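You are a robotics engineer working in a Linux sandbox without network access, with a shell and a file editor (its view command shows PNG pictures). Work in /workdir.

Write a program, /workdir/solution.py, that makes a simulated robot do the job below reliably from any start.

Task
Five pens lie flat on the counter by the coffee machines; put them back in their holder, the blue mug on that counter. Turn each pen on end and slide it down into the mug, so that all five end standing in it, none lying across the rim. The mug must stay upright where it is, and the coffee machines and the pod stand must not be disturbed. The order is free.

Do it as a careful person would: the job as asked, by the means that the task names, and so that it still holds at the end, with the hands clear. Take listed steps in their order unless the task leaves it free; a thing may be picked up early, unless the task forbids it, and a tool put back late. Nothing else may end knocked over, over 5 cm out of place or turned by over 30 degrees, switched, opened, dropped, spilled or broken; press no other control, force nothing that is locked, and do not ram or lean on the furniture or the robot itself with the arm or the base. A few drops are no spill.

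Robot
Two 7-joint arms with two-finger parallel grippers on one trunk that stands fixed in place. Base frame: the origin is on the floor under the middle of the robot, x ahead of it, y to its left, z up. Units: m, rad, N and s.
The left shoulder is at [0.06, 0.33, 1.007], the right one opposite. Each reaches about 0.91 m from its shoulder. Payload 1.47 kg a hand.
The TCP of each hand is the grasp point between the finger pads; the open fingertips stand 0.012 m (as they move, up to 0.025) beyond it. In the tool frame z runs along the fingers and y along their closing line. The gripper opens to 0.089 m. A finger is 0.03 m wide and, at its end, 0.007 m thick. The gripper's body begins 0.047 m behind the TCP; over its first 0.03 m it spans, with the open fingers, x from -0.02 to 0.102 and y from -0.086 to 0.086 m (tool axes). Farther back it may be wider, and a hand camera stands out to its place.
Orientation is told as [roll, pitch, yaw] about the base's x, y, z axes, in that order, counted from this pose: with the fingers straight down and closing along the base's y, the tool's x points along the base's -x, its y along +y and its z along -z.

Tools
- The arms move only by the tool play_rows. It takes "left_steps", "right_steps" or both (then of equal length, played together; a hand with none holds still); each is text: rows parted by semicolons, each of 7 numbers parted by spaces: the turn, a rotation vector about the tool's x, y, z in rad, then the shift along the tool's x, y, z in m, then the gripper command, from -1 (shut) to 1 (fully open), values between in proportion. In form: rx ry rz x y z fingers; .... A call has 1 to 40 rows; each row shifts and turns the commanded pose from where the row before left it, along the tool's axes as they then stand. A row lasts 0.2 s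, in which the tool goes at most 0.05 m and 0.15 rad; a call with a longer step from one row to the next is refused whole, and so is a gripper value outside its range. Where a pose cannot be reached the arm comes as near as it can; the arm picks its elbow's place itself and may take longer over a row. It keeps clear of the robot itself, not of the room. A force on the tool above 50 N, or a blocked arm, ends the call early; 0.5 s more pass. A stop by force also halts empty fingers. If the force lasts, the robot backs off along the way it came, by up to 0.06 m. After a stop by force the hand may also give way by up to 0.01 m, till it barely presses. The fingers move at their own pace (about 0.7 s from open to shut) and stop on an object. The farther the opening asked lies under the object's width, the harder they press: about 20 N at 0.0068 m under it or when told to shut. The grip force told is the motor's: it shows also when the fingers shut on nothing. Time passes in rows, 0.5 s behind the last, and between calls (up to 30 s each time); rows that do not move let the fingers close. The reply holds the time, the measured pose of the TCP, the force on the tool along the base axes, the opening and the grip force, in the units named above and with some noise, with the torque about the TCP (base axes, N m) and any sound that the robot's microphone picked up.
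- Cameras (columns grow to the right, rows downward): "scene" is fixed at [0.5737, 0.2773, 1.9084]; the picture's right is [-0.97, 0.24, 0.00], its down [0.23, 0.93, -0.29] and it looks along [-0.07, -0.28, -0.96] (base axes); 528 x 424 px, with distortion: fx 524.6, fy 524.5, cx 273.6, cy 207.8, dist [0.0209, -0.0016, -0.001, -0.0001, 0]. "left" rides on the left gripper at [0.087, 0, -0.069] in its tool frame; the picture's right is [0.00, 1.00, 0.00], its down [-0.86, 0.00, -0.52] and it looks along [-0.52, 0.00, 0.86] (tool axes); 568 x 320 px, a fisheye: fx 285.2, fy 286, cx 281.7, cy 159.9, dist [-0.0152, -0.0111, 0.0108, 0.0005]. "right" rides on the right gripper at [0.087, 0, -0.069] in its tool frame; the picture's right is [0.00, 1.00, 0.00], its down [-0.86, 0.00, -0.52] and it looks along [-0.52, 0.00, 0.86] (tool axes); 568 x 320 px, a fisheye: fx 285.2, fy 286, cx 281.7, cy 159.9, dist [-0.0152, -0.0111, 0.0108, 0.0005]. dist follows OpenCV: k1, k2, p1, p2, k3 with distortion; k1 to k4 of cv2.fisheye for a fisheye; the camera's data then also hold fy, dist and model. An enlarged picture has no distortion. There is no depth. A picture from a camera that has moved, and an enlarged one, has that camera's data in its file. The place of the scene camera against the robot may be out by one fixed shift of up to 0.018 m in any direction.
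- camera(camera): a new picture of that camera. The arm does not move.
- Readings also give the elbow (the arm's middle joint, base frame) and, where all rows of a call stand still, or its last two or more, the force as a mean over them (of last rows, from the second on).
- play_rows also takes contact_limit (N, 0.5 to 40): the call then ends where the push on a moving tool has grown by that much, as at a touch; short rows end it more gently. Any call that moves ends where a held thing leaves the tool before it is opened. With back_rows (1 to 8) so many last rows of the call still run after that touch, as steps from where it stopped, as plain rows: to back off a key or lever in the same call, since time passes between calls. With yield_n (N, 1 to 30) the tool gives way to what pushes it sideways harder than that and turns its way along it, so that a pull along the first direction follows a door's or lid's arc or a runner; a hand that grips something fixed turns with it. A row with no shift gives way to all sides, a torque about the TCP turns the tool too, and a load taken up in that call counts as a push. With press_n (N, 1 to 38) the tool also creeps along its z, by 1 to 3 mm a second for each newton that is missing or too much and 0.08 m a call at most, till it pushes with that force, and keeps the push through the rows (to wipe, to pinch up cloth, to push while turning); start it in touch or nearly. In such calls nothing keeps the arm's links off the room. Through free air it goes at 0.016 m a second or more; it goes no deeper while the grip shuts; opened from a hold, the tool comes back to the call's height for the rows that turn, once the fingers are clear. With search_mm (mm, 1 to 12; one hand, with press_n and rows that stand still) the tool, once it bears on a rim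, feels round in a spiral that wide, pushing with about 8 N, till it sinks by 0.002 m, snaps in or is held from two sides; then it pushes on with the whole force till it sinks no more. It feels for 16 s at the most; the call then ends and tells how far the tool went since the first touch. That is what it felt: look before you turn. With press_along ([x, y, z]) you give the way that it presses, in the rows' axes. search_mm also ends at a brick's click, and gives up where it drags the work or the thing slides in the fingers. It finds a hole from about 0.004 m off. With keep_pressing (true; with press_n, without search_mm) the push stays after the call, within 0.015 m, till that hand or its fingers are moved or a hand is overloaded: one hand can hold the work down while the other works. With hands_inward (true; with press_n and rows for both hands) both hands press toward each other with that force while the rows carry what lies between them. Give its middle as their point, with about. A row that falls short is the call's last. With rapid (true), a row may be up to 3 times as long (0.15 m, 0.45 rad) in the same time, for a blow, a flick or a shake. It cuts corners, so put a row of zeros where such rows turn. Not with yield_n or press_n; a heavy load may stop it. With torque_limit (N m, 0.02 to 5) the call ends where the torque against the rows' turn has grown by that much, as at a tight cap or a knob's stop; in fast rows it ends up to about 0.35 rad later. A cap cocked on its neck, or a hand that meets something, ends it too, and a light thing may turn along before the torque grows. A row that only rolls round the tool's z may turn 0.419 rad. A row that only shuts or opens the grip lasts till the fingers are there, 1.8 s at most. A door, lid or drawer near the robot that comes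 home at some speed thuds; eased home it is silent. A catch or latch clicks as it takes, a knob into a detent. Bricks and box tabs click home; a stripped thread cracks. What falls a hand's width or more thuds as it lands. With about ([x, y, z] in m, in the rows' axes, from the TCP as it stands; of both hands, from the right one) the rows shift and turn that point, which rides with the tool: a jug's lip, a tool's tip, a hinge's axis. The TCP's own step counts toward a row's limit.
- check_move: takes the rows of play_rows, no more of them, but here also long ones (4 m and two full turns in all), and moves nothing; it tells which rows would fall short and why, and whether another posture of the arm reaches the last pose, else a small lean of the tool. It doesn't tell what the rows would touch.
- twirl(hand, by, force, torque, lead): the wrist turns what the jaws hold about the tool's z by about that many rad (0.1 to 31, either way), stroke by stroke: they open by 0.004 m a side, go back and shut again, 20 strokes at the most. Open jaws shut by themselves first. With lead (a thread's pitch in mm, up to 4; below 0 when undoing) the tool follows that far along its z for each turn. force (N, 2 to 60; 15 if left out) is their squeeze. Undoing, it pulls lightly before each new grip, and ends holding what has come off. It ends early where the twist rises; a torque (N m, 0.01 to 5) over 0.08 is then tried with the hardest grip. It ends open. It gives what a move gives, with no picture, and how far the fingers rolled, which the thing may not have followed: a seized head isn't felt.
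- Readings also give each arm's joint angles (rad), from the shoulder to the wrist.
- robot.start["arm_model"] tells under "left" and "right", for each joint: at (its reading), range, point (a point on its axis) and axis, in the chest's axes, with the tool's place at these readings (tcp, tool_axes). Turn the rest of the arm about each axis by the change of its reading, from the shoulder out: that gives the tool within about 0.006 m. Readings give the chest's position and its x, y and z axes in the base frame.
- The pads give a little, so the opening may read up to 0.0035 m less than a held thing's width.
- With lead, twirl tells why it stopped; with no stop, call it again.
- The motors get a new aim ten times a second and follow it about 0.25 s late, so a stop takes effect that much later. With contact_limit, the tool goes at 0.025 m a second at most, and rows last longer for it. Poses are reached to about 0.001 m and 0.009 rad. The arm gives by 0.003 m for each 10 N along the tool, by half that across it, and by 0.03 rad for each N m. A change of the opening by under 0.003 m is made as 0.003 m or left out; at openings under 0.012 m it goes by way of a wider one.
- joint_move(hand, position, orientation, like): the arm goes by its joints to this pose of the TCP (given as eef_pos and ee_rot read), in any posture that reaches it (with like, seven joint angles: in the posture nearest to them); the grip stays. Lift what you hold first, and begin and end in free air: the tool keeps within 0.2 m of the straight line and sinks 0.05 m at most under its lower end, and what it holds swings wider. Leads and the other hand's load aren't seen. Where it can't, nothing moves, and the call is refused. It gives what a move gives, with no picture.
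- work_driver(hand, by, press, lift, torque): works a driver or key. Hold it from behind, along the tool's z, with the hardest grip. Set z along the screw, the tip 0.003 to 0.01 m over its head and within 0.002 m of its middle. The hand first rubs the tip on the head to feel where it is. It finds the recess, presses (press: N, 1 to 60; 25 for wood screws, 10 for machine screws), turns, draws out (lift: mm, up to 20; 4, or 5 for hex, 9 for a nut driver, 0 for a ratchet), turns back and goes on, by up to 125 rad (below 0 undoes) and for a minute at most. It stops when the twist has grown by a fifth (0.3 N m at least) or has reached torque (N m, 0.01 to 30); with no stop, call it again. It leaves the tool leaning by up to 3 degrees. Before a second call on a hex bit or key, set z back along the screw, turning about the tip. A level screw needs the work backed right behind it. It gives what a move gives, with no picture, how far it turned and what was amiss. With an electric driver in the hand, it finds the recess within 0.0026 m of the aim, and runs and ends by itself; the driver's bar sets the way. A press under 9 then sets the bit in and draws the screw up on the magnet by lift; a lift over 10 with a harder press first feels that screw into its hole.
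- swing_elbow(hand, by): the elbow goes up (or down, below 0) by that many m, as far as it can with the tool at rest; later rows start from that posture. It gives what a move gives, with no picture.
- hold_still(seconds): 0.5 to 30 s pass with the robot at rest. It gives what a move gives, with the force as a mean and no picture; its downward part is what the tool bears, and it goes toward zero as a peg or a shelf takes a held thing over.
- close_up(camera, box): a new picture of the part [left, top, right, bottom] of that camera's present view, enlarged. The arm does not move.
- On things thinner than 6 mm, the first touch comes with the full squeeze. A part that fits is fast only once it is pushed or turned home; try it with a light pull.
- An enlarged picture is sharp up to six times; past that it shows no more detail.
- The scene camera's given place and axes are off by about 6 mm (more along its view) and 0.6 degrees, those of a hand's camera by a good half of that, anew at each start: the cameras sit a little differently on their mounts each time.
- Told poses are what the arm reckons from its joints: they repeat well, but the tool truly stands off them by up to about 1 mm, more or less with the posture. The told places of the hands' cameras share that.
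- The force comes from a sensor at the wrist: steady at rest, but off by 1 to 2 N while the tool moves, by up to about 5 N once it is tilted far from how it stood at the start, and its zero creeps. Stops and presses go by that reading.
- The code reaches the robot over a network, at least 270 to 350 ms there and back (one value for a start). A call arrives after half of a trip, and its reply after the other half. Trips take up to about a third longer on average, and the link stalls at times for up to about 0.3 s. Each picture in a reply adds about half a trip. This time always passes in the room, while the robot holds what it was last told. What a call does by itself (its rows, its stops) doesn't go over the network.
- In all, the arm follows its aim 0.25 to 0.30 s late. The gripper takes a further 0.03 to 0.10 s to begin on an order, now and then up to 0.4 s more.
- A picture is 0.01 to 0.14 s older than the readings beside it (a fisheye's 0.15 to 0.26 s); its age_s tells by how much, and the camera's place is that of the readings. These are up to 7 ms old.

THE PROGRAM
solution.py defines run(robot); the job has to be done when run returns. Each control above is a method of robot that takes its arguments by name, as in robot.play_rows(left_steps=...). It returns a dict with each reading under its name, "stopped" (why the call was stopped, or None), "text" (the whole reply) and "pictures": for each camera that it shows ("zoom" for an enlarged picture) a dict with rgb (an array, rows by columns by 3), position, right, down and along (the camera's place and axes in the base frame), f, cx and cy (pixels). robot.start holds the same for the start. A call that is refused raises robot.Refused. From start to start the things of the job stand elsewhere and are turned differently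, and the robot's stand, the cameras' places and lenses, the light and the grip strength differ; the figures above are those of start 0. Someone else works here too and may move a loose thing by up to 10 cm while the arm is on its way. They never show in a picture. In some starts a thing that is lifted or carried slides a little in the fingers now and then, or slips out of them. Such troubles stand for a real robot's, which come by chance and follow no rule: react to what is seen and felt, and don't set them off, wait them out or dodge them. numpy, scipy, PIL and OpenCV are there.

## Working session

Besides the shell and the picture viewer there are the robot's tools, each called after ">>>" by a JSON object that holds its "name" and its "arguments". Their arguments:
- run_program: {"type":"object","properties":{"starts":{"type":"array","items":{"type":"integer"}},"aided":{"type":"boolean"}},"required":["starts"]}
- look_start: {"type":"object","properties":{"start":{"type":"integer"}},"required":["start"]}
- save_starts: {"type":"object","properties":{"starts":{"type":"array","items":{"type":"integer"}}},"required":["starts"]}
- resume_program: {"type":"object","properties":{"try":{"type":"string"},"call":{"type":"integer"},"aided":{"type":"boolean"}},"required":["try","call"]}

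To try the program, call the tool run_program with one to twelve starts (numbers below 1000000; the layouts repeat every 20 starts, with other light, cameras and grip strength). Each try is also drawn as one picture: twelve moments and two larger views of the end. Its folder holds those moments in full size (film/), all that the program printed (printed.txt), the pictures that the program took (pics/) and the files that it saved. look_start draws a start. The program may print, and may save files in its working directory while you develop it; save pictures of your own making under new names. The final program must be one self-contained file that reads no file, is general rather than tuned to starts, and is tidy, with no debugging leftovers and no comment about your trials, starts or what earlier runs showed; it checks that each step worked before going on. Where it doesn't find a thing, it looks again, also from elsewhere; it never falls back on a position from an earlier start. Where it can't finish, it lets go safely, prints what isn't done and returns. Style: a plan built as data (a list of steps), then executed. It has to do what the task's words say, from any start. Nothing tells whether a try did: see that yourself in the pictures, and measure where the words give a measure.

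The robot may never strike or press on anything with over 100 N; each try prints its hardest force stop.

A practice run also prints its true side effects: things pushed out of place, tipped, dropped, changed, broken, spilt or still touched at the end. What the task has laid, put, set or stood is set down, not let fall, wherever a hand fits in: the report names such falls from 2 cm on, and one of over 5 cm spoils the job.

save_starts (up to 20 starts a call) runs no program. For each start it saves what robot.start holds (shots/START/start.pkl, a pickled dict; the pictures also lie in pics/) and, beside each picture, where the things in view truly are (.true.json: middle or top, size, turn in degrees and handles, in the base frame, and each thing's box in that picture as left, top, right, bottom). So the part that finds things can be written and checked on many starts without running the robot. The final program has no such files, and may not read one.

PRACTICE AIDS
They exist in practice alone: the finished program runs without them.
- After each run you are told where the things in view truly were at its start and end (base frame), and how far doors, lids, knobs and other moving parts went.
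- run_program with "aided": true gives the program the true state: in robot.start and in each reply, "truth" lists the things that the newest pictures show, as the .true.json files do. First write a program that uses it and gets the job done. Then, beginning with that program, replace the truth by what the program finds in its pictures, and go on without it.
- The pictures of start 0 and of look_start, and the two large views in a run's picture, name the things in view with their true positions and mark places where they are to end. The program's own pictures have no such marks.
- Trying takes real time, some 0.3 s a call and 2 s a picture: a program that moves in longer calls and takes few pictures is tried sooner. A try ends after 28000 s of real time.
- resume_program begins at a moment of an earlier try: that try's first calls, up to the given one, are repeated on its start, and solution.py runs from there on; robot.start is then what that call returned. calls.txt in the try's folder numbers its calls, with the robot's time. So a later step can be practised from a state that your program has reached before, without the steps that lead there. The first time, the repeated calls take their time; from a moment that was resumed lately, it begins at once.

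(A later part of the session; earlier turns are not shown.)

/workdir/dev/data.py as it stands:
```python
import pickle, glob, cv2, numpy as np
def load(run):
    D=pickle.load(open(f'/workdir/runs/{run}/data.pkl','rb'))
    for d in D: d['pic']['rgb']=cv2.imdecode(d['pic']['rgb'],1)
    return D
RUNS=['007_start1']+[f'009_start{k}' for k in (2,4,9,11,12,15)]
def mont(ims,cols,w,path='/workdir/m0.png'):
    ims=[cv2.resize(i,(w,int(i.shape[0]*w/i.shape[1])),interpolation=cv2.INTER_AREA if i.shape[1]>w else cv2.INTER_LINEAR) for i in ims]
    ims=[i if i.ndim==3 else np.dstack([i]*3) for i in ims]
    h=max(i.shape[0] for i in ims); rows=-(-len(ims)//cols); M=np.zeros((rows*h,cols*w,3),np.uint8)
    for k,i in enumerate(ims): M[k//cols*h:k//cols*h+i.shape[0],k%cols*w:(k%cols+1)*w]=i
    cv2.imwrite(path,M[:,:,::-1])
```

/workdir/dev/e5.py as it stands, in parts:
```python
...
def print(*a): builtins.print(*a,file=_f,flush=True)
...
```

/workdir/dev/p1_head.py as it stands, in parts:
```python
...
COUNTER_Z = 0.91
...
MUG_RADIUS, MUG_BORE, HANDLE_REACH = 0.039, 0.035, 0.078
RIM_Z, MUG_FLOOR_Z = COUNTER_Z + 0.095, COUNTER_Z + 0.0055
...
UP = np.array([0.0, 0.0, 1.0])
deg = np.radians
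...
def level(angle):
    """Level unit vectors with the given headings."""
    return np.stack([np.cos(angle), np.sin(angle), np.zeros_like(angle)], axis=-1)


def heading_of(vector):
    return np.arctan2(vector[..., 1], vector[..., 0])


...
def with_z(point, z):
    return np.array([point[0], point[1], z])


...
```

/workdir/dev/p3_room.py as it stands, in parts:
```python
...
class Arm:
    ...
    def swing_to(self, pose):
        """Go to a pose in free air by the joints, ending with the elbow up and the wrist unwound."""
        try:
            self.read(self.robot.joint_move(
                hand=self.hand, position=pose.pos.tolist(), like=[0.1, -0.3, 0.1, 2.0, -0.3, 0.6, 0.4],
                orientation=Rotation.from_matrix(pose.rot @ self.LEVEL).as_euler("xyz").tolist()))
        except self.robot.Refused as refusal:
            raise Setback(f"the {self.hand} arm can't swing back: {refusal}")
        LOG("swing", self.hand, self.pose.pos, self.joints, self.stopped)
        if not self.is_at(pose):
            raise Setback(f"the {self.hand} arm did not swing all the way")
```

View /workdir/m0.png

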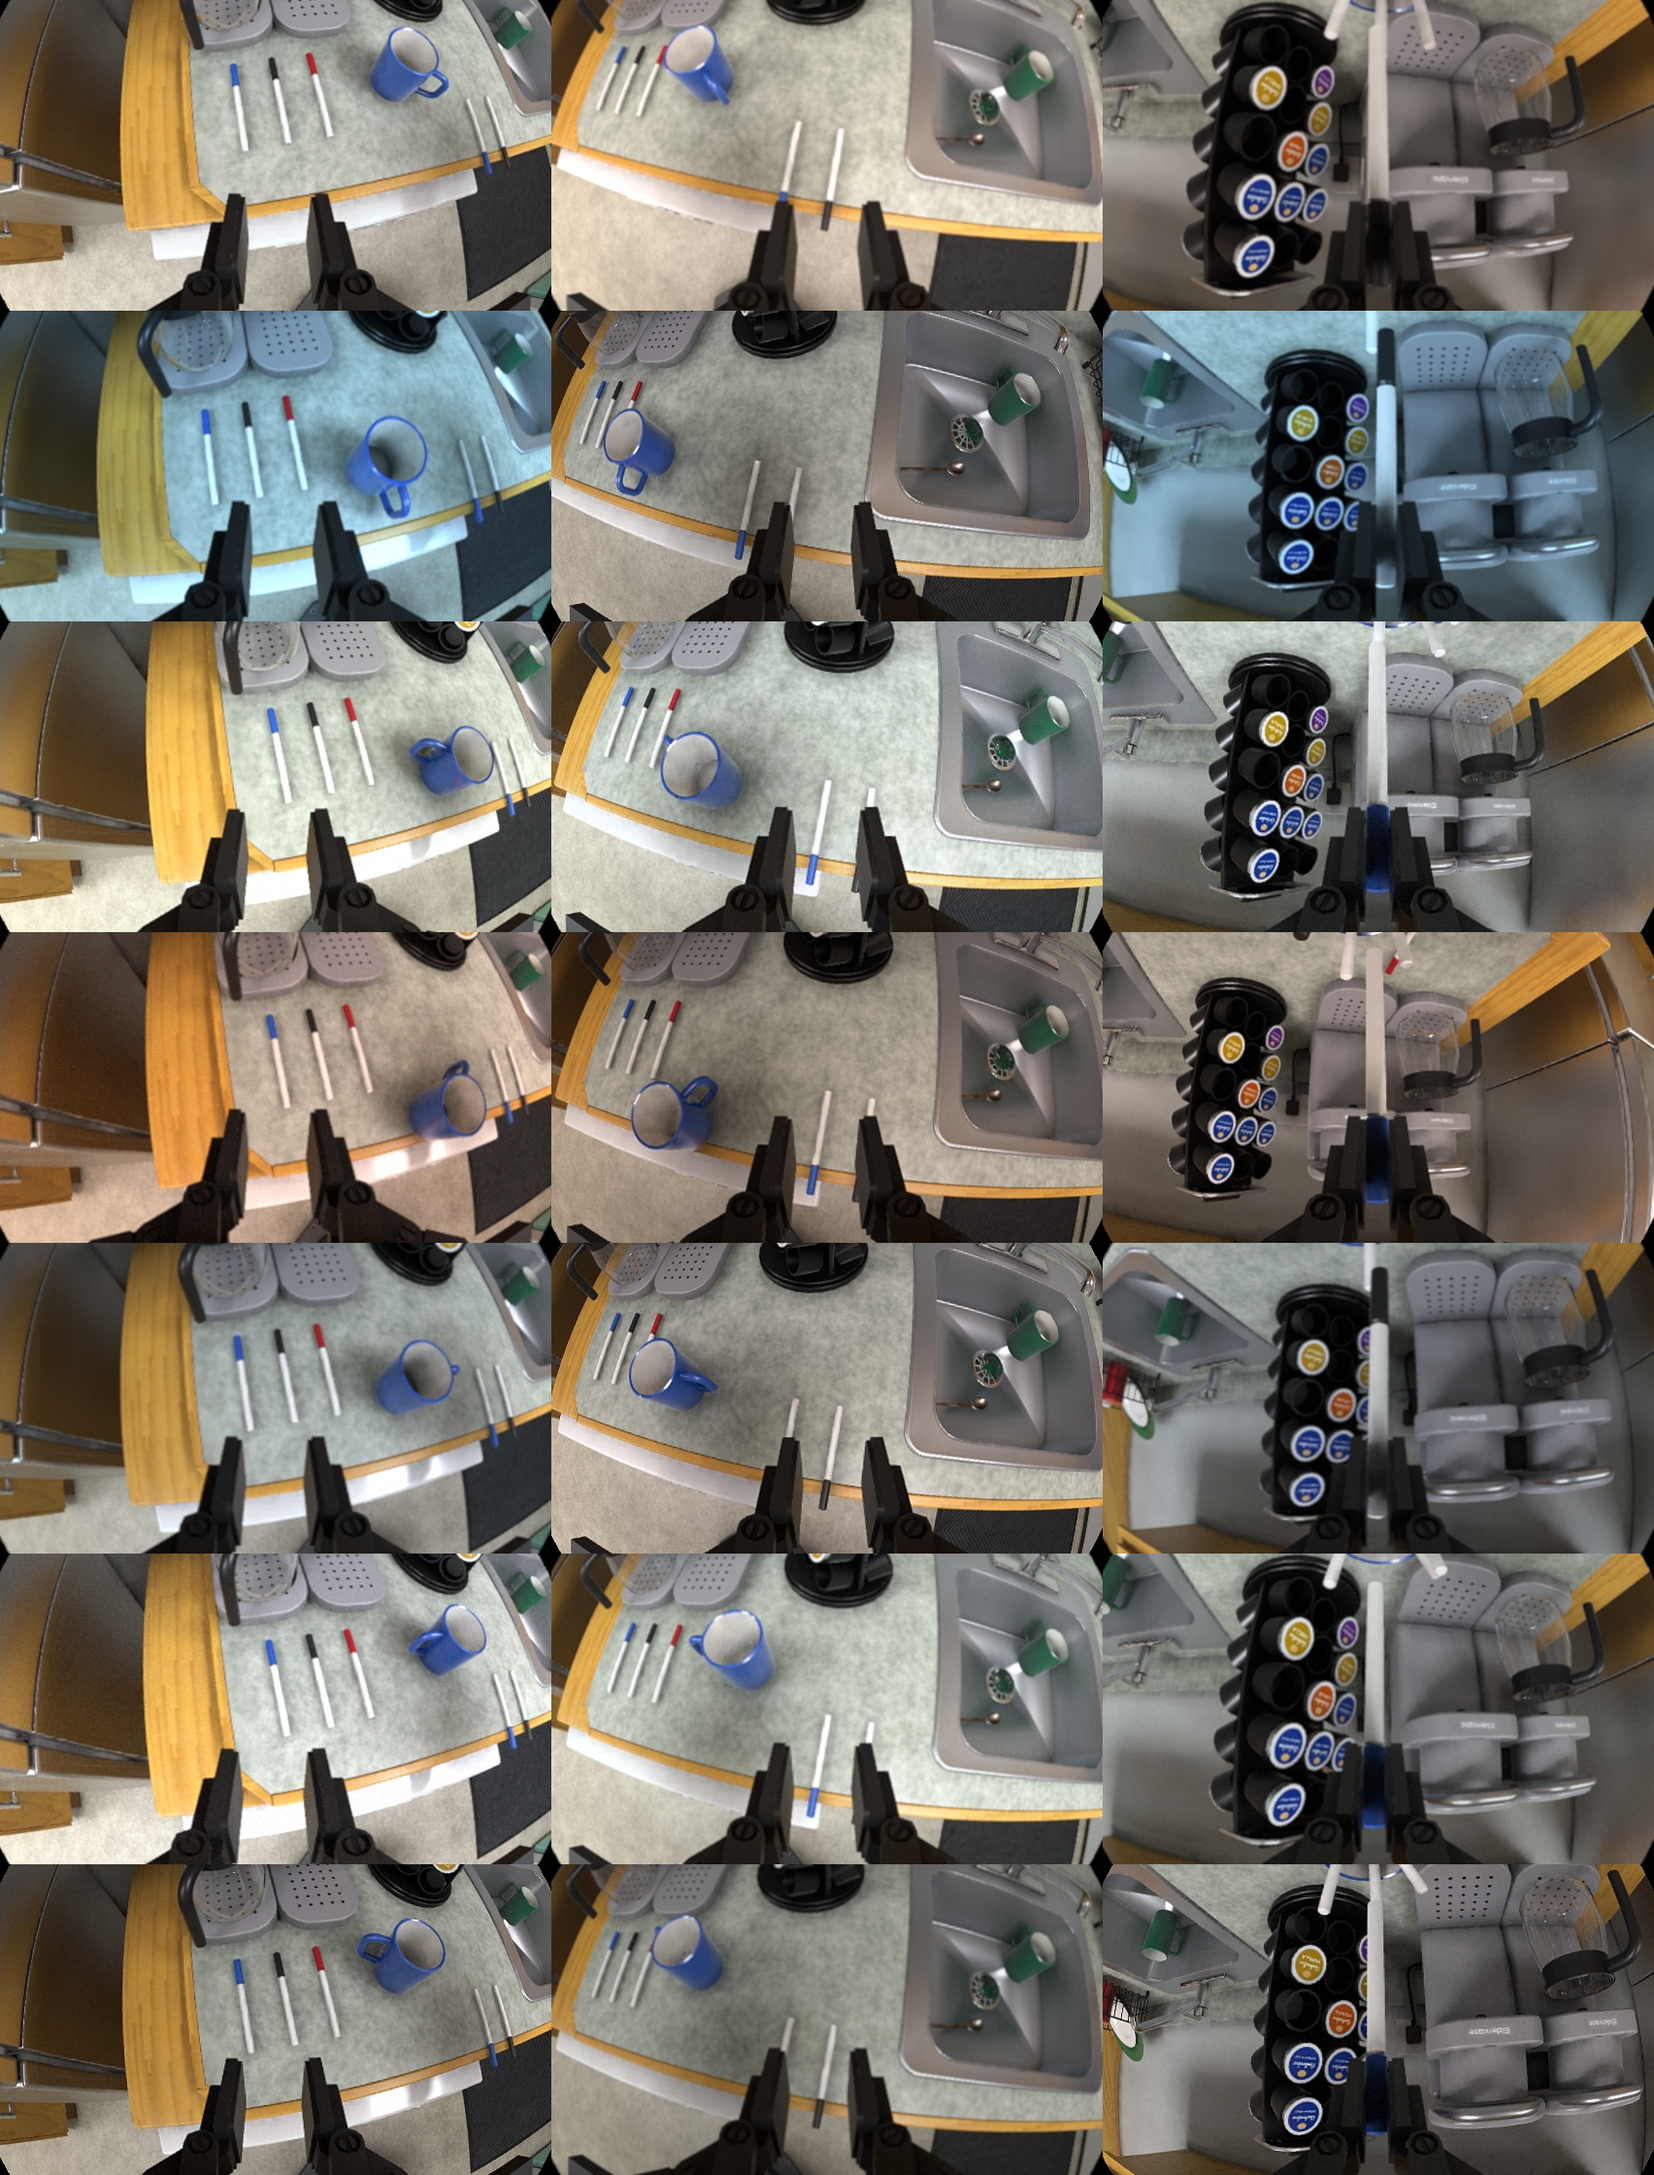

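```bash
cd /workdir; grep -n "" runs/009_start12/log.txt | cut -c1-200 | sed -n 30,105p; cd dev; python3 -c "
from data import *
D=load('009_start12')
for i,d in enumerate(D[:26]): print(i,d['tag'],d['cam'],[(o['centre'],o['yaw'],o['tilt']) for o in d['truth'] if (o['name'].endswith('pen') and o['centre'][2]>0.93 and o['centre'][2]<1) or 'blue mug' in o['name']])
"
```

```text
30:INHAND lifted [-0.0005 -0.0002  0.0009] 92 72.0 0.0096
31:   T 38.7 blue pen [22.  0. 62.] 176 27.8
32:   M 38.7 [0.697, -0.062, 0.958] 89.0
33:play left [0.636 0.089 1.2  ] [ 0.258 -0.021  0.154  1.758 -0.115  0.623 -2.974] 0.0096 None
34:   T 41.4 blue pen [22. -0. 62.] 176 27.6
35:   M 41.4 [0.697, -0.062, 0.958] 89.0
36:play left [ 0.688 -0.073  1.197] [ 0.494  0.487  0.204  1.073 -0.429  0.873 -2.658] 0.0096 None
37:INHAND over [-0.0016 -0.0007  0.003 ] 176 -99.0 0.0096
38:   T 47.0 blue pen [22. -0. 61.] 177 27.9
39:   M 47.0 [0.697, -0.062, 0.958] 89.0
40:play left [ 0.686 -0.075  1.113] [ 0.473  0.454  0.185  1.351 -0.487  0.644 -2.564] 0.0096 None
41:INHAND entered [-0.0026 -0.0002  0.0042] 177 -99.0 0.0096
42:   T 51.7 blue pen [22. -0. 61.] 177 27.8
43:   M 51.7 [0.697, -0.062, 0.958] 89.0
44:play left [ 0.688 -0.074  1.045] [ 0.487  0.482  0.136  1.494 -0.583  0.475 -2.438] 0.0096 stopped in row 16 (left hand): the force on the tool changed by as much as was asked; the commanded pose n
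45:FOOT [ 0.71025588 -0.08174675  0.91600497]
46:   T 53.4 blue pen [22. -0. 61.] 176 28.2
47:   M 53.4 [0.697, -0.062, 0.958] 89.0
48:play left [ 0.703 -0.074  1.048] [ 0.424  0.574  0.229  1.302 -0.431  0.658 -2.597] 0.0096 None
49:   M 54.8 [0.697, -0.062, 0.958] 89.0
50:   M 58.0 [0.697, -0.062, 0.958] 89.0
51:play left [ 0.658 -0.058  1.21 ] [ 0.429  0.445  0.297  1.04  -0.358  1.047 -2.697] 0.0205 None
52:   M 61.8 [0.697, -0.062, 0.958] 89.0
53:play left [0.549 0.218 1.173] [ 0.787 -0.436 -0.483  2.101 -0.215  0.775 -3.058] 0.0276 None
54:   M 67.4 [0.697, -0.062, 0.958] 89.0
55:swing left [0.55 0.22 1.17] [ 0.234 -0.44  -0.003  2.243 -0.079  0.553  0.105] None
56:SURVEY [('blu', 0.725, -0.08, 0.986, -99.0, 173), ('blu', 0.697, -0.062, 0.958, 89.0, 0), ('bla', 0.685, 0.13, 0.915, 90.0, 90), ('red', 0.685, 0.07, 0.915, 90.0, 90), ('blu', 0.575, -0.208, 0.915,
57:check left every row is in reach
58:   M 71.6 [0.697, -0.062, 0.958] 89.0
59:play left [0.626 0.129 1.1  ] [ 0.051 -0.052  0.332  2.028 -0.553  0.487  0.789] 0.0276 None
60:   M 75.1 [0.697, -0.062, 0.958] 89.0
61:play left [0.626 0.131 0.949] [ 0.07   0.164  0.255  2.138 -1.285  0.267  1.471] 0.0276 None
62:   M 78.1 [0.697, -0.062, 0.958] 89.0
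63:play left [0.627 0.13  0.938] [ 0.079  0.188  0.244  2.131 -1.349  0.264  1.534] 0.0276 stopped in row 7 (left hand): the force on the tool changed by as much as was asked; the commanded pose now l
64:   M 79.2 [0.697, -0.062, 0.958] 89.0
65:play left [0.627 0.13  0.939] [ 0.079  0.185  0.246  2.133 -1.342  0.265  1.529] 0.0276 None
66:   M 80.5 [0.697, -0.062, 0.958] 89.0
67:   T 80.5 black pen [24.  0. 58.] 90 27.3
68:   T 80.5 red pen [24. 60. 58.] 90 27.3
69:INHAND gripped [-0.0004  0.0004  0.0004] 90 90.0 0.0096
70:   M 82.9 [0.697, -0.062, 0.958] 89.0
71:   T 82.9 black pen [25.  1. 58.] 90 28.4
72:play left [0.626 0.13  0.989] [ 0.052  0.091  0.29   2.14  -1.051  0.305  1.26 ] 0.0096 None
73:   M 85.8 [0.697, -0.062, 0.958] 89.0
74:   T 85.8 black pen [24.  1. 59.] 90 28.2
75:play left [0.635 0.089 1.2  ] [ 0.129 -0.026  0.278  1.759 -0.087  0.63   0.141] 0.0096 None
76:INHAND lifted [ 0.0006  0.0006 -0.0001] 90 71.0 0.0096
77:   M 92.1 [0.697, -0.062, 0.958] 89.0
78:   T 92.1 black pen [24. -0. 58.] 179 28.7
79:play left [0.636 0.089 1.2  ] [ 0.19  -0.024  0.22   1.761 -0.12   0.623 -2.969] 0.0096 None
80:   M 94.8 [0.697, -0.062, 0.958] 89.0
81:   T 94.8 black pen [24.  0. 58.] 180 28.0
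82:play left [ 0.677 -0.062  1.196] [ 0.422  0.414  0.272  1.197 -0.466  0.824 -2.625] 0.0096 None
83:INHAND over [-0.0007  0.0002  0.0005] 180 -99.0 0.0096
84:   M 100.4 [0.697, -0.062, 0.958] 89.0
85:   T 100.4 black pen [24.  0. 58.] 180 28.1
86:play left [ 0.679 -0.062  1.113] [ 0.403  0.398  0.248  1.443 -0.529  0.606 -2.527] 0.0096 None
87:INHAND entered [-0.0005 -0.0005  0.0001] 180 -99.0 0.0096
88:   T 105.1 blue pen [ 6. -3. 76.] 173 27.4
89:   M 105.1 [0.697, -0.062, 0.958] 89.0
90:   T 105.1 black pen [24. -1. 58.] 179 27.4
91:play left [ 0.679 -0.062  1.044] [ 0.428  0.433  0.19   1.573 -0.646  0.447 -2.396] 0.0096 stopped in row 16 (left hand): the force on the tool changed by as much as was asked; the commanded pose n
92:FOOT [ 0.70111673 -0.0691148   0.91598498]
93:   T 106.7 blue pen [25.  8. 64.] 150 28.2
94:   M 106.7 [0.698, -0.058, 0.958] 89.0
95:   T 106.7 black pen [25. -0. 58.] 174 28.2
96:play left [ 0.683 -0.047  1.045] [ 0.316  0.412  0.264  1.641 -0.517  0.346 -2.47 ] 0.0096 None
97:   M 108.0 [0.698, -0.059, 0.958] 89.0
98:   M 111.2 [0.697, -0.061, 0.958] 89.0
99:play left [ 0.632 -0.024  1.2  ] [ 0.216  0.157  0.4    1.555 -0.283  0.668 -2.669] 0.0205 None
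100:   M 114.1 [0.697, -0.061, 0.958] 89.0
101:play left [0.55 0.22 1.17] [ 0.796 -0.508 -0.522  2.229 -0.188  0.579 -3.06 ] 0.0276 None
102:   M 118.8 [0.697, -0.061, 0.958] 89.0
103:swing left [0.55 0.22 1.17] [ 0.276 -0.436 -0.04   2.238 -0.103  0.562  0.124] None
104:SURVEY [('blu', 0.697, -0.069, 0.977, -115.0, 147), ('blu', 0.697, -0.061, 0.958, 89.0, 0), ('bla', 0.682, -0.06, 0.985, -100.0, 166), ('red', 0.685, 0.07, 0.915, 90.0, 90), ('blu', 0.575, -0.208,
105:check left every row is in reach
0 survey scene [([0.697, -0.062, 0.958], 89.0, 0)]
1 survey left [([0.697, -0.062, 0.958], 89.0, 0)]
2 survey right [([0.697, -0.062, 0.958], 89.0, 0)]
3 hover left [([0.697, -0.062, 0.958], 89.0, 0)]
4 low left [([0.697, -0.062, 0.958], 89.0, 0)]
5 gripped left [([0.697, -0.062, 0.958], 89.0, 0)]
6 lifted left [([0.697, -0.062, 0.958], 89.0, 0)]
7 over left [([0.697, -0.062, 0.958], 89.0, 0)]
8 watch right [([0.697, -0.062, 0.958], 89.0, 0)]
9 entered left [([0.697, -0.062, 0.958], 89.0, 0)]
10 after left [([0.725, -0.08, 0.986], -99.0, 173), ([0.697, -0.062, 0.958], 89.0, 0)]
11 after right [([0.725, -0.08, 0.986], -99.0, 173), ([0.697, -0.062, 0.958], 89.0, 0)]
12 survey scene [([0.725, -0.08, 0.986], -99.0, 173), ([0.697, -0.062, 0.958], 89.0, 0)]
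13 hover left [([0.725, -0.08, 0.986], -99.0, 173), ([0.697, -0.062, 0.958], 89.0, 0)]
14 low left [([0.725, -0.08, 0.986], -99.0, 173), ([0.697, -0.062, 0.958], 89.0, 0)]
15 gripped left [([0.725, -0.08, 0.986], -99.0, 173), ([0.697, -0.062, 0.958], 89.0, 0)]
16 lifted left [([0.725, -0.08, 0.986], -99.0, 173), ([0.697, -0.062, 0.958], 89.0, 0)]
17 over left [([0.725, -0.08, 0.986], -99.0, 173), ([0.697, -0.062, 0.958], 89.0, 0)]
18 watch right [([0.725, -0.08, 0.986], -99.0, 173), ([0.697, -0.062, 0.958], 89.0, 0)]
19 entered left [([0.725, -0.08, 0.986], -99.0, 173), ([0.697, -0.062, 0.958], 89.0, 0)]
20 after left [([0.697, -0.069, 0.977], -115.0, 147), ([0.697, -0.061, 0.958], 89.0, 0), ([0.682, -0.06, 0.985], -100.0, 166)]
21 after right [([0.697, -0.069, 0.977], -115.0, 147), ([0.697, -0.061, 0.958], 89.0, 0), ([0.682, -0.06, 0.985], -100.0, 166)]
22 survey scene [([0.697, -0.069, 0.977], -115.0, 147), ([0.697, -0.061, 0.958], 89.0, 0), ([0.682, -0.06, 0.985], -100.0, 166)]
23 hover left [([0.697, -0.069, 0.977], -115.0, 147), ([0.697, -0.061, 0.958], 89.0, 0), ([0.682, -0.06, 0.985], -100.0, 166)]
24 low left [([0.697, -0.069, 0.977], -115.0, 147), ([0.697, -0.061, 0.958], 89.0, 0), ([0.682, -0.06, 0.985], -100.0, 166)]
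25 gripped left [([0.697, -0.069, 0.977], -115.0, 147), ([0.697, -0.061, 0.958], 89.0, 0), ([0.682, -0.06, 0.985], -100.0, 166)]
```

```bash
cd /workdir/dev; cat > p2_see.py <<'E'
# ---------------------------------------------------------------- seeing

class Mug(NamedTuple):
    middle: np.ndarray      # a point of its axis, at height zero
    handle: float           # the heading of its handle


class View:
    """One picture, freed of its camera's colour cast, to be read at points of the room."""

    def __init__(self, picture):
        self.camera = picture
        self.eye = np.array(picture["position"], float)
        self.axes = np.array([picture[name] for name in ("right", "down", "along")], float)
        rgb = picture["rgb"].astype(np.float32)
        pale = rgb.min(axis=2)
        grey = np.median(rgb[pale >= np.percentile(pale, 60)], axis=0)
        self.colours = cv2.GaussianBlur(rgb / grey, (0, 0), 0.6)

    def pixels(self, points):
        x, y, z = np.moveaxis(((points - self.eye) @ self.axes.T).astype(np.float32), -1, 0)
        off_axis = np.hypot(x, y) + 1e-9
        k = self.camera.get("dist", np.zeros(4))
        if self.camera.get("model") == "fisheye":
            radius, terms = np.arctan2(off_axis, z), k[:4]
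        else:
            radius, terms = off_axis / np.maximum(z, 1e-3), k[:2]
        scale = radius * np.polyval(np.float32([*terms[::-1], 1]), radius ** 2) / off_axis
        return np.stack([self.camera["cx"] + self.camera["f"] * scale * x,
                         self.camera["cy"] + self.camera.get("fy", self.camera["f"]) * scale * y], axis=-1)

    def hide(self, points):
        """Blank out what lies behind a convex body."""
        mask = np.zeros(self.colours.shape[:2], np.uint8)
        cv2.fillConvexPoly(mask, cv2.convexHull(np.int32(self.pixels(points).round())), 1)
        self.colours[mask > 0] = np.nan

    def read(self, points):
        """Logarithmic colours at a grid of points; not a number where nothing can be seen."""
        colours = cv2.remap(self.colours, np.float32(self.pixels(points)), None, cv2.INTER_LINEAR,
                            borderMode=cv2.BORDER_CONSTANT, borderValue=(np.nan,) * 3)
        return np.log(colours + 0.08)

    def blueness(self, points):
        """From -1 for grey to 1 for the mug's blue; 0 where nothing can be seen."""
        red, green, blue = np.moveaxis(self.read(points), -1, 0)
        return np.nan_to_num(np.clip((blue - np.maximum(red, green)) / 0.25 - 1, -1, 1))


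def grid(xs, ys, z):
    return np.stack(np.meshgrid(xs, ys, [z], indexing="ij"), axis=-1)[:, :, 0]


def around(value, reach, step):
    return value + step * np.arange(-round(reach / step), round(reach / step) + 1)


def mug_match(view, middles, margin):
    """How well a mug at each of these places shows blue just inside its outline and none outside."""
    facing = heading_of(view.eye - middles)[:, None]

    def blue(radius, angles, heights):
        points = middles[:, None] + radius * level(facing + deg(angles)) + np.multiply.outer(heights, UP)
        return view.blueness(points).mean(axis=1)

    ring, back, front = np.arange(0, 360, 10), np.arange(100, 261, 10), np.arange(-70, 71, 10)
    sides, heights = np.tile([-85, 85], 8), np.repeat(np.linspace(COUNTER_Z + 0.015, RIM_Z - 0.01, 8), 2)
    wall = (MUG_RADIUS + MUG_BORE) / 2
    return np.mean([
        2 * blue(wall, ring, RIM_Z - 0.001) - blue(MUG_BORE - margin, ring, RIM_Z) - blue(MUG_RADIUS + margin, back, RIM_Z),
        blue(MUG_RADIUS - margin, sides, heights) - blue(MUG_RADIUS + margin, sides, heights),
        blue(MUG_RADIUS, front, COUNTER_Z + 0.03) + blue(MUG_RADIUS, front, RIM_Z - 0.02),
    ], axis=0) * 3 / 8


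def locate_mug(view):
    """Where this view shows the mug's axis, and how well that fits, from 0 to 1."""
    middles = grid(np.arange(0.45, 0.95, 0.006), np.arange(-0.4, 0.4, 0.006), 0).reshape(-1, 3)
    for margin, step in ((0.005, 0.002), (0.003, 0.0005), (0.0015, 0.0005)):
        score = mug_match(view, middles, margin)
        best = middles[score.argmax()]
        middles = grid(around(best[0], 6 * step, step), around(best[1], 6 * step, step), 0).reshape(-1, 3)
    return best, mug_match(view, best[None], 0.004)[0]


def handle_line(middle, heading):
    """Points along the mug's handle."""
    bend = deg(np.linspace(-80, 80, 11))[:, None]
    reach = MUG_RADIUS + (HANDLE_REACH - MUG_RADIUS - 0.005) * np.cos(bend) ** 0.5
    return middle + reach * level(heading) + (COUNTER_Z + 0.054 + 0.026 * np.sin(bend)) * UP
E
cat > t_mug.py <<'E'
exec(open('p1_head.py').read()); exec(open('p2_see.py').read())
from data import *
import time
for r in RUNS:
    D=load(r); print(r); seen={}
    for d in D:
        m=[o for o in d['truth'] if 'blue mug' in o['name']]
        if not m or d['tag'] in('low','gripped','over'): continue
        key=(d['tag'],d['cam']); seen[key]=seen.get(key,0)+1
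        if seen[key] not in (1,3): continue
        c=with_z(np.array(m[0]['centre'])-0.0195*level(deg(m[0]['yaw'])),0)
        t=time.time(); p,s=locate_mug(View(d['pic']))
        print('  ',key,seen[key],np.round((p-c)[:2]*1000,1),round(s,2),round(time.time()-t,2))
E
python3 t_mug.py | awk '{printf "%s%s", $0, (NR%2? "\t|":"\n")}'
```

```text
007_start1	|   ('survey', 'scene') 1 [-7.3 -2.7] 0.43 0.2
   ('survey', 'left') 1 [-3.8 -2.2] 0.6 0.17	|   ('survey', 'right') 1 [-0.8  5.8] 0.43 0.17
   ('hover', 'left') 1 [-4.3 -1.2] 0.5 0.16	|   ('lifted', 'left') 1 [-3.3 -2.2] 0.49 0.16
   ('watch', 'right') 1 [ 0.7 -1.7] 0.46 0.17	|   ('entered', 'left') 1 [ 7.2 -3.7] 0.21 0.17
   ('after', 'left') 1 [-3.8 -2.7] 0.6 0.16	|   ('after', 'right') 1 [ 0.2 -2.2] 0.49 0.17
   ('survey', 'scene') 3 [-7.3 -2.7] 0.42 0.16	|   ('hover', 'left') 3 [-3.8 -2.7] 0.53 0.16
   ('after', 'left') 3 [-3.8 -2.7] 0.56 0.17	|   ('lifted', 'left') 3 [-3.3 -2.2] 0.47 0.15
   ('watch', 'right') 3 [-0.3 -2.7] 0.51 0.17	|   ('entered', 'left') 3 [ 6.7 -3.2] 0.23 0.15
   ('after', 'right') 3 [-1.3 -4.2] 0.49 0.15	|   ('hover', 'right') 1 [-2.3  5.3] 0.47 0.16
   ('lifted', 'right') 1 [-4.3  2.8] 0.31 0.16	|   ('watch', 'left') 1 [-3.8  1.3] 0.53 0.16
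   ('entered', 'right') 1 [ 6.2 -1.2] 0.27 0.16	|009_start2
   ('survey', 'scene') 1 [ 16.5 -14.7] 0.44 0.15	|   ('survey', 'left') 1 [-3.5 -7.2] 0.54 0.14
   ('survey', 'right') 1 [-2.  -1.7] 0.58 0.15	|   ('hover', 'left') 1 [ -5.  -10.7] 0.44 0.15
   ('lifted', 'left') 1 [-6.  -6.7] 0.43 0.15	|   ('watch', 'right') 1 [-1.5 -2.2] 0.57 0.14
   ('entered', 'left') 1 [1.5 4.8] 0.2 0.15	|   ('after', 'left') 1 [-3.5 -7.2] 0.54 0.15
   ('after', 'right') 1 [-2.  -1.7] 0.56 0.14	|   ('survey', 'scene') 3 [ 16.  -14.2] 0.42 0.14
   ('after', 'left') 3 [-4.  -7.2] 0.51 0.16	|009_start4
   ('survey', 'scene') 1 [-6.5 -2.9] 0.3 0.16	|   ('survey', 'left') 1 [ 1.5 -2.9] 0.49 0.16
   ('survey', 'right') 1 [3.  6.1] 0.35 0.15	|   ('hover', 'left') 1 [ 1.5 -4.4] 0.52 0.16
   ('lifted', 'left') 1 [ 0.5 -2.9] 0.45 0.15	|   ('watch', 'right') 1 [6.  9.1] 0.5 0.16
   ('entered', 'left') 1 [3.5 0.6] 0.39 0.15	|   ('after', 'left') 1 [ 1.  -3.4] 0.44 0.15
   ('after', 'right') 1 [6.  9.1] 0.51 0.16	|   ('survey', 'scene') 3 [-6.  -2.9] 0.24 0.16
   ('hover', 'left') 3 [ 0.5 -2.9] 0.46 0.15	|   ('after', 'left') 3 [ 1.5 -3.4] 0.44 0.15
   ('lifted', 'left') 3 [-0.  -2.9] 0.42 0.15	|   ('watch', 'right') 3 [5.  7.6] 0.53 0.15
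   ('entered', 'left') 3 [3.  1.1] 0.31 0.14	|   ('after', 'right') 3 [5.5 7.1] 0.52 0.15
   ('hover', 'right') 1 [4.  7.6] 0.47 0.15	|   ('lifted', 'right') 1 [0.5 5.1] 0.31 0.15
   ('watch', 'left') 1 [-0.  -0.4] 0.6 0.15	|   ('entered', 'right') 1 [-2.   1.1] 0.33 0.15
009_start9	|   ('survey', 'scene') 1 [-15.2  12. ] 0.33 0.15
   ('survey', 'left') 1 [ 6.8 -1.5] 0.46 0.16	|   ('survey', 'right') 1 [1.8 3.5] 0.47 0.15
   ('hover', 'left') 1 [ 7.3 -0.5] 0.41 0.15	|   ('lifted', 'left') 1 [ 6.8 -2.5] 0.38 0.15
   ('watch', 'right') 1 [4.8 6. ] 0.52 0.14	|   ('entered', 'left') 1 [-3.2  5. ] 0.42 0.15
   ('after', 'left') 1 [ 6.8 -2. ] 0.45 0.14	|   ('after', 'right') 1 [4.3 6. ] 0.53 0.15
   ('survey', 'scene') 3 [-15.7  11.5] 0.36 0.15	|   ('hover', 'right') 1 [1.3 4.5] 0.58 0.15
   ('lifted', 'right') 1 [-0.2  2.5] 0.39 0.15	|   ('watch', 'left') 1 [ 5.3 -7.5] 0.52 0.15
   ('entered', 'right') 1 [-2.2  0. ] 0.35 0.15	|   ('after', 'right') 3 [1.3 3. ] 0.48 0.15
   ('after', 'left') 3 [ 5.8 -8. ] 0.53 0.15	|009_start11
   ('survey', 'scene') 1 [ 1.5 -1.5] 0.4 0.14	|   ('survey', 'left') 1 [-2.5 -2.5] 0.54 0.14
   ('survey', 'right') 1 [-2. -6.] 0.58 0.14	|   ('hover', 'left') 1 [-2.5 -2. ] 0.51 0.15
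   ('lifted', 'left') 1 [-3. -2.] 0.45 0.15	|   ('watch', 'right') 1 [ 6. -5.] 0.49 0.14
   ('entered', 'left') 1 [ 5.5 -5. ] 0.21 0.14	|   ('after', 'left') 1 [-2.5 -2.5] 0.49 0.14
   ('after', 'right') 1 [ 4. -6.] 0.52 0.14	|   ('survey', 'scene') 3 [ 1.5 -1.5] 0.26 0.15
   ('after', 'left') 3 [-2.5 -2. ] 0.48 0.14	|009_start12
   ('survey', 'scene') 1 [-8.7  5.5] 0.35 0.17	|   ('survey', 'left') 1 [ 1.3 -3.5] 0.57 0.15
   ('survey', 'right') 1 [-0.7  2.5] 0.48 0.15	|   ('hover', 'left') 1 [-0.7 -5.5] 0.45 0.15
   ('lifted', 'left') 1 [-0.7 -0.5] 0.45 0.16	|   ('watch', 'right') 1 [-1.2  4. ] 0.48 0.15
   ('entered', 'left') 1 [ 5.8 -1.5] 0.15 0.15	|   ('after', 'left') 1 [ 0.8 -4. ] 0.55 0.16
   ('after', 'right') 1 [-2.2  3.5] 0.52 0.14	|   ('survey', 'scene') 3 [-8.2  4.5] 0.34 0.16
   ('hover', 'left') 3 [-1.2 -4.5] 0.41 0.16	|   ('lifted', 'left') 3 [-0.7 -2.5] 0.4 0.15
   ('watch', 'right') 3 [-1.7  2. ] 0.5 0.14	|   ('entered', 'left') 3 [ 1.8 -3. ] 0.21 0.15
   ('after', 'left') 3 [ 1.3 -5. ] 0.53 0.15	|   ('after', 'right') 3 [-1.7  2. ] 0.5 0.15
   ('hover', 'right') 1 [-1.2  0.5] 0.48 0.15	|   ('lifted', 'right') 1 [-0.2  2. ] 0.36 0.15
   ('watch', 'left') 1 [-0.7  3. ] 0.49 0.15	|   ('entered', 'right') 1 [ 2.3 -0.5] 0.34 0.15
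009_start15	|   ('survey', 'scene') 1 [-4.1 -7.2] 0.34 0.17
   ('survey', 'left') 1 [-2.1  4.3] 0.68 0.16	|   ('survey', 'right') 1 [0.9 2.3] 0.49 0.16
   ('hover', 'left') 1 [-1.1  4.3] 0.6 0.15	|   ('after', 'left') 1 [-2.1  4.3] 0.67 0.15
   ('lifted', 'left') 1 [-1.1  2.8] 0.66 0.15	|   ('watch', 'right') 1 [2.9 6.3] 0.47 0.15
   ('entered', 'left') 1 [16.9 -7.2] 0.22 0.15	|   ('after', 'right') 1 [1.4 4.8] 0.51 0.15
   ('survey', 'scene') 3 [-4.1 -6.7] 0.35 0.15	|   ('hover', 'left') 3 [-2.1  4.3] 0.6 0.15
   ('after', 'left') 3 [-2.1  3.8] 0.61 0.15	|   ('lifted', 'left') 3 [-1.6  2.8] 0.56 0.14
   ('watch', 'right') 3 [1.4 4.3] 0.53 0.15	|   ('entered', 'left') 3 [17.9 -6.7] 0.25 0.15
   ('after', 'right') 3 [0.9 3.8] 0.52 0.15	|   ('hover', 'right') 1 [1.9 2.8] 0.52 0.16
```

```bash
cd /workdir/dev; cat > t_mug2.py <<'E'
exec(open('p1_head.py').read()); exec(open('p2_see.py').read())
from data import *
ims=[]
for r,tags in [('009_start15',[('survey','left'),('survey','right'),('watch','right'),('entered','left')]),('009_start11',[('survey','left'),('survey','right'),('watch','right'),('hover','left')]),('009_start4',[('survey','left'),('survey','right'),('watch','right'),('low','left')])]:
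    D=load(r)
    for key in tags:
        d=[d for d in D if (d['tag'],d['cam'])==key][0]
        m=[o for o in D[0]['truth'] if 'blue mug' in o['name']]
        v=View(d['pic']); p,s=locate_mug(v)
        uv=v.pixels(with_z(p,0.96)); x0,y0=int(uv[0]-75),int(uv[1]-75)
        im=cv2.warpAffine(d['pic']['rgb'],np.float32([[3,0,-3*x0],[0,3,-3*y0]]),(450,450),flags=cv2.INTER_CUBIC)
        pts=[p+rad*level(deg(np.arange(0,360,8)))+z*UP for rad,z in ((0.039,RIM_Z),(0.035,RIM_Z),(0.039,0.91))]+[handle_line(p,deg(m[0]['yaw']))]
        for q in v.pixels(np.vstack(pts)): cv2.circle(im,(int(3*(q[0]-x0)),int(3*(q[1]-y0))),1,(255,0,0),-1)
        ims.append(im)
mont(ims,4,450)
E
python3 t_mug2.py
```

```text
(no output)
```

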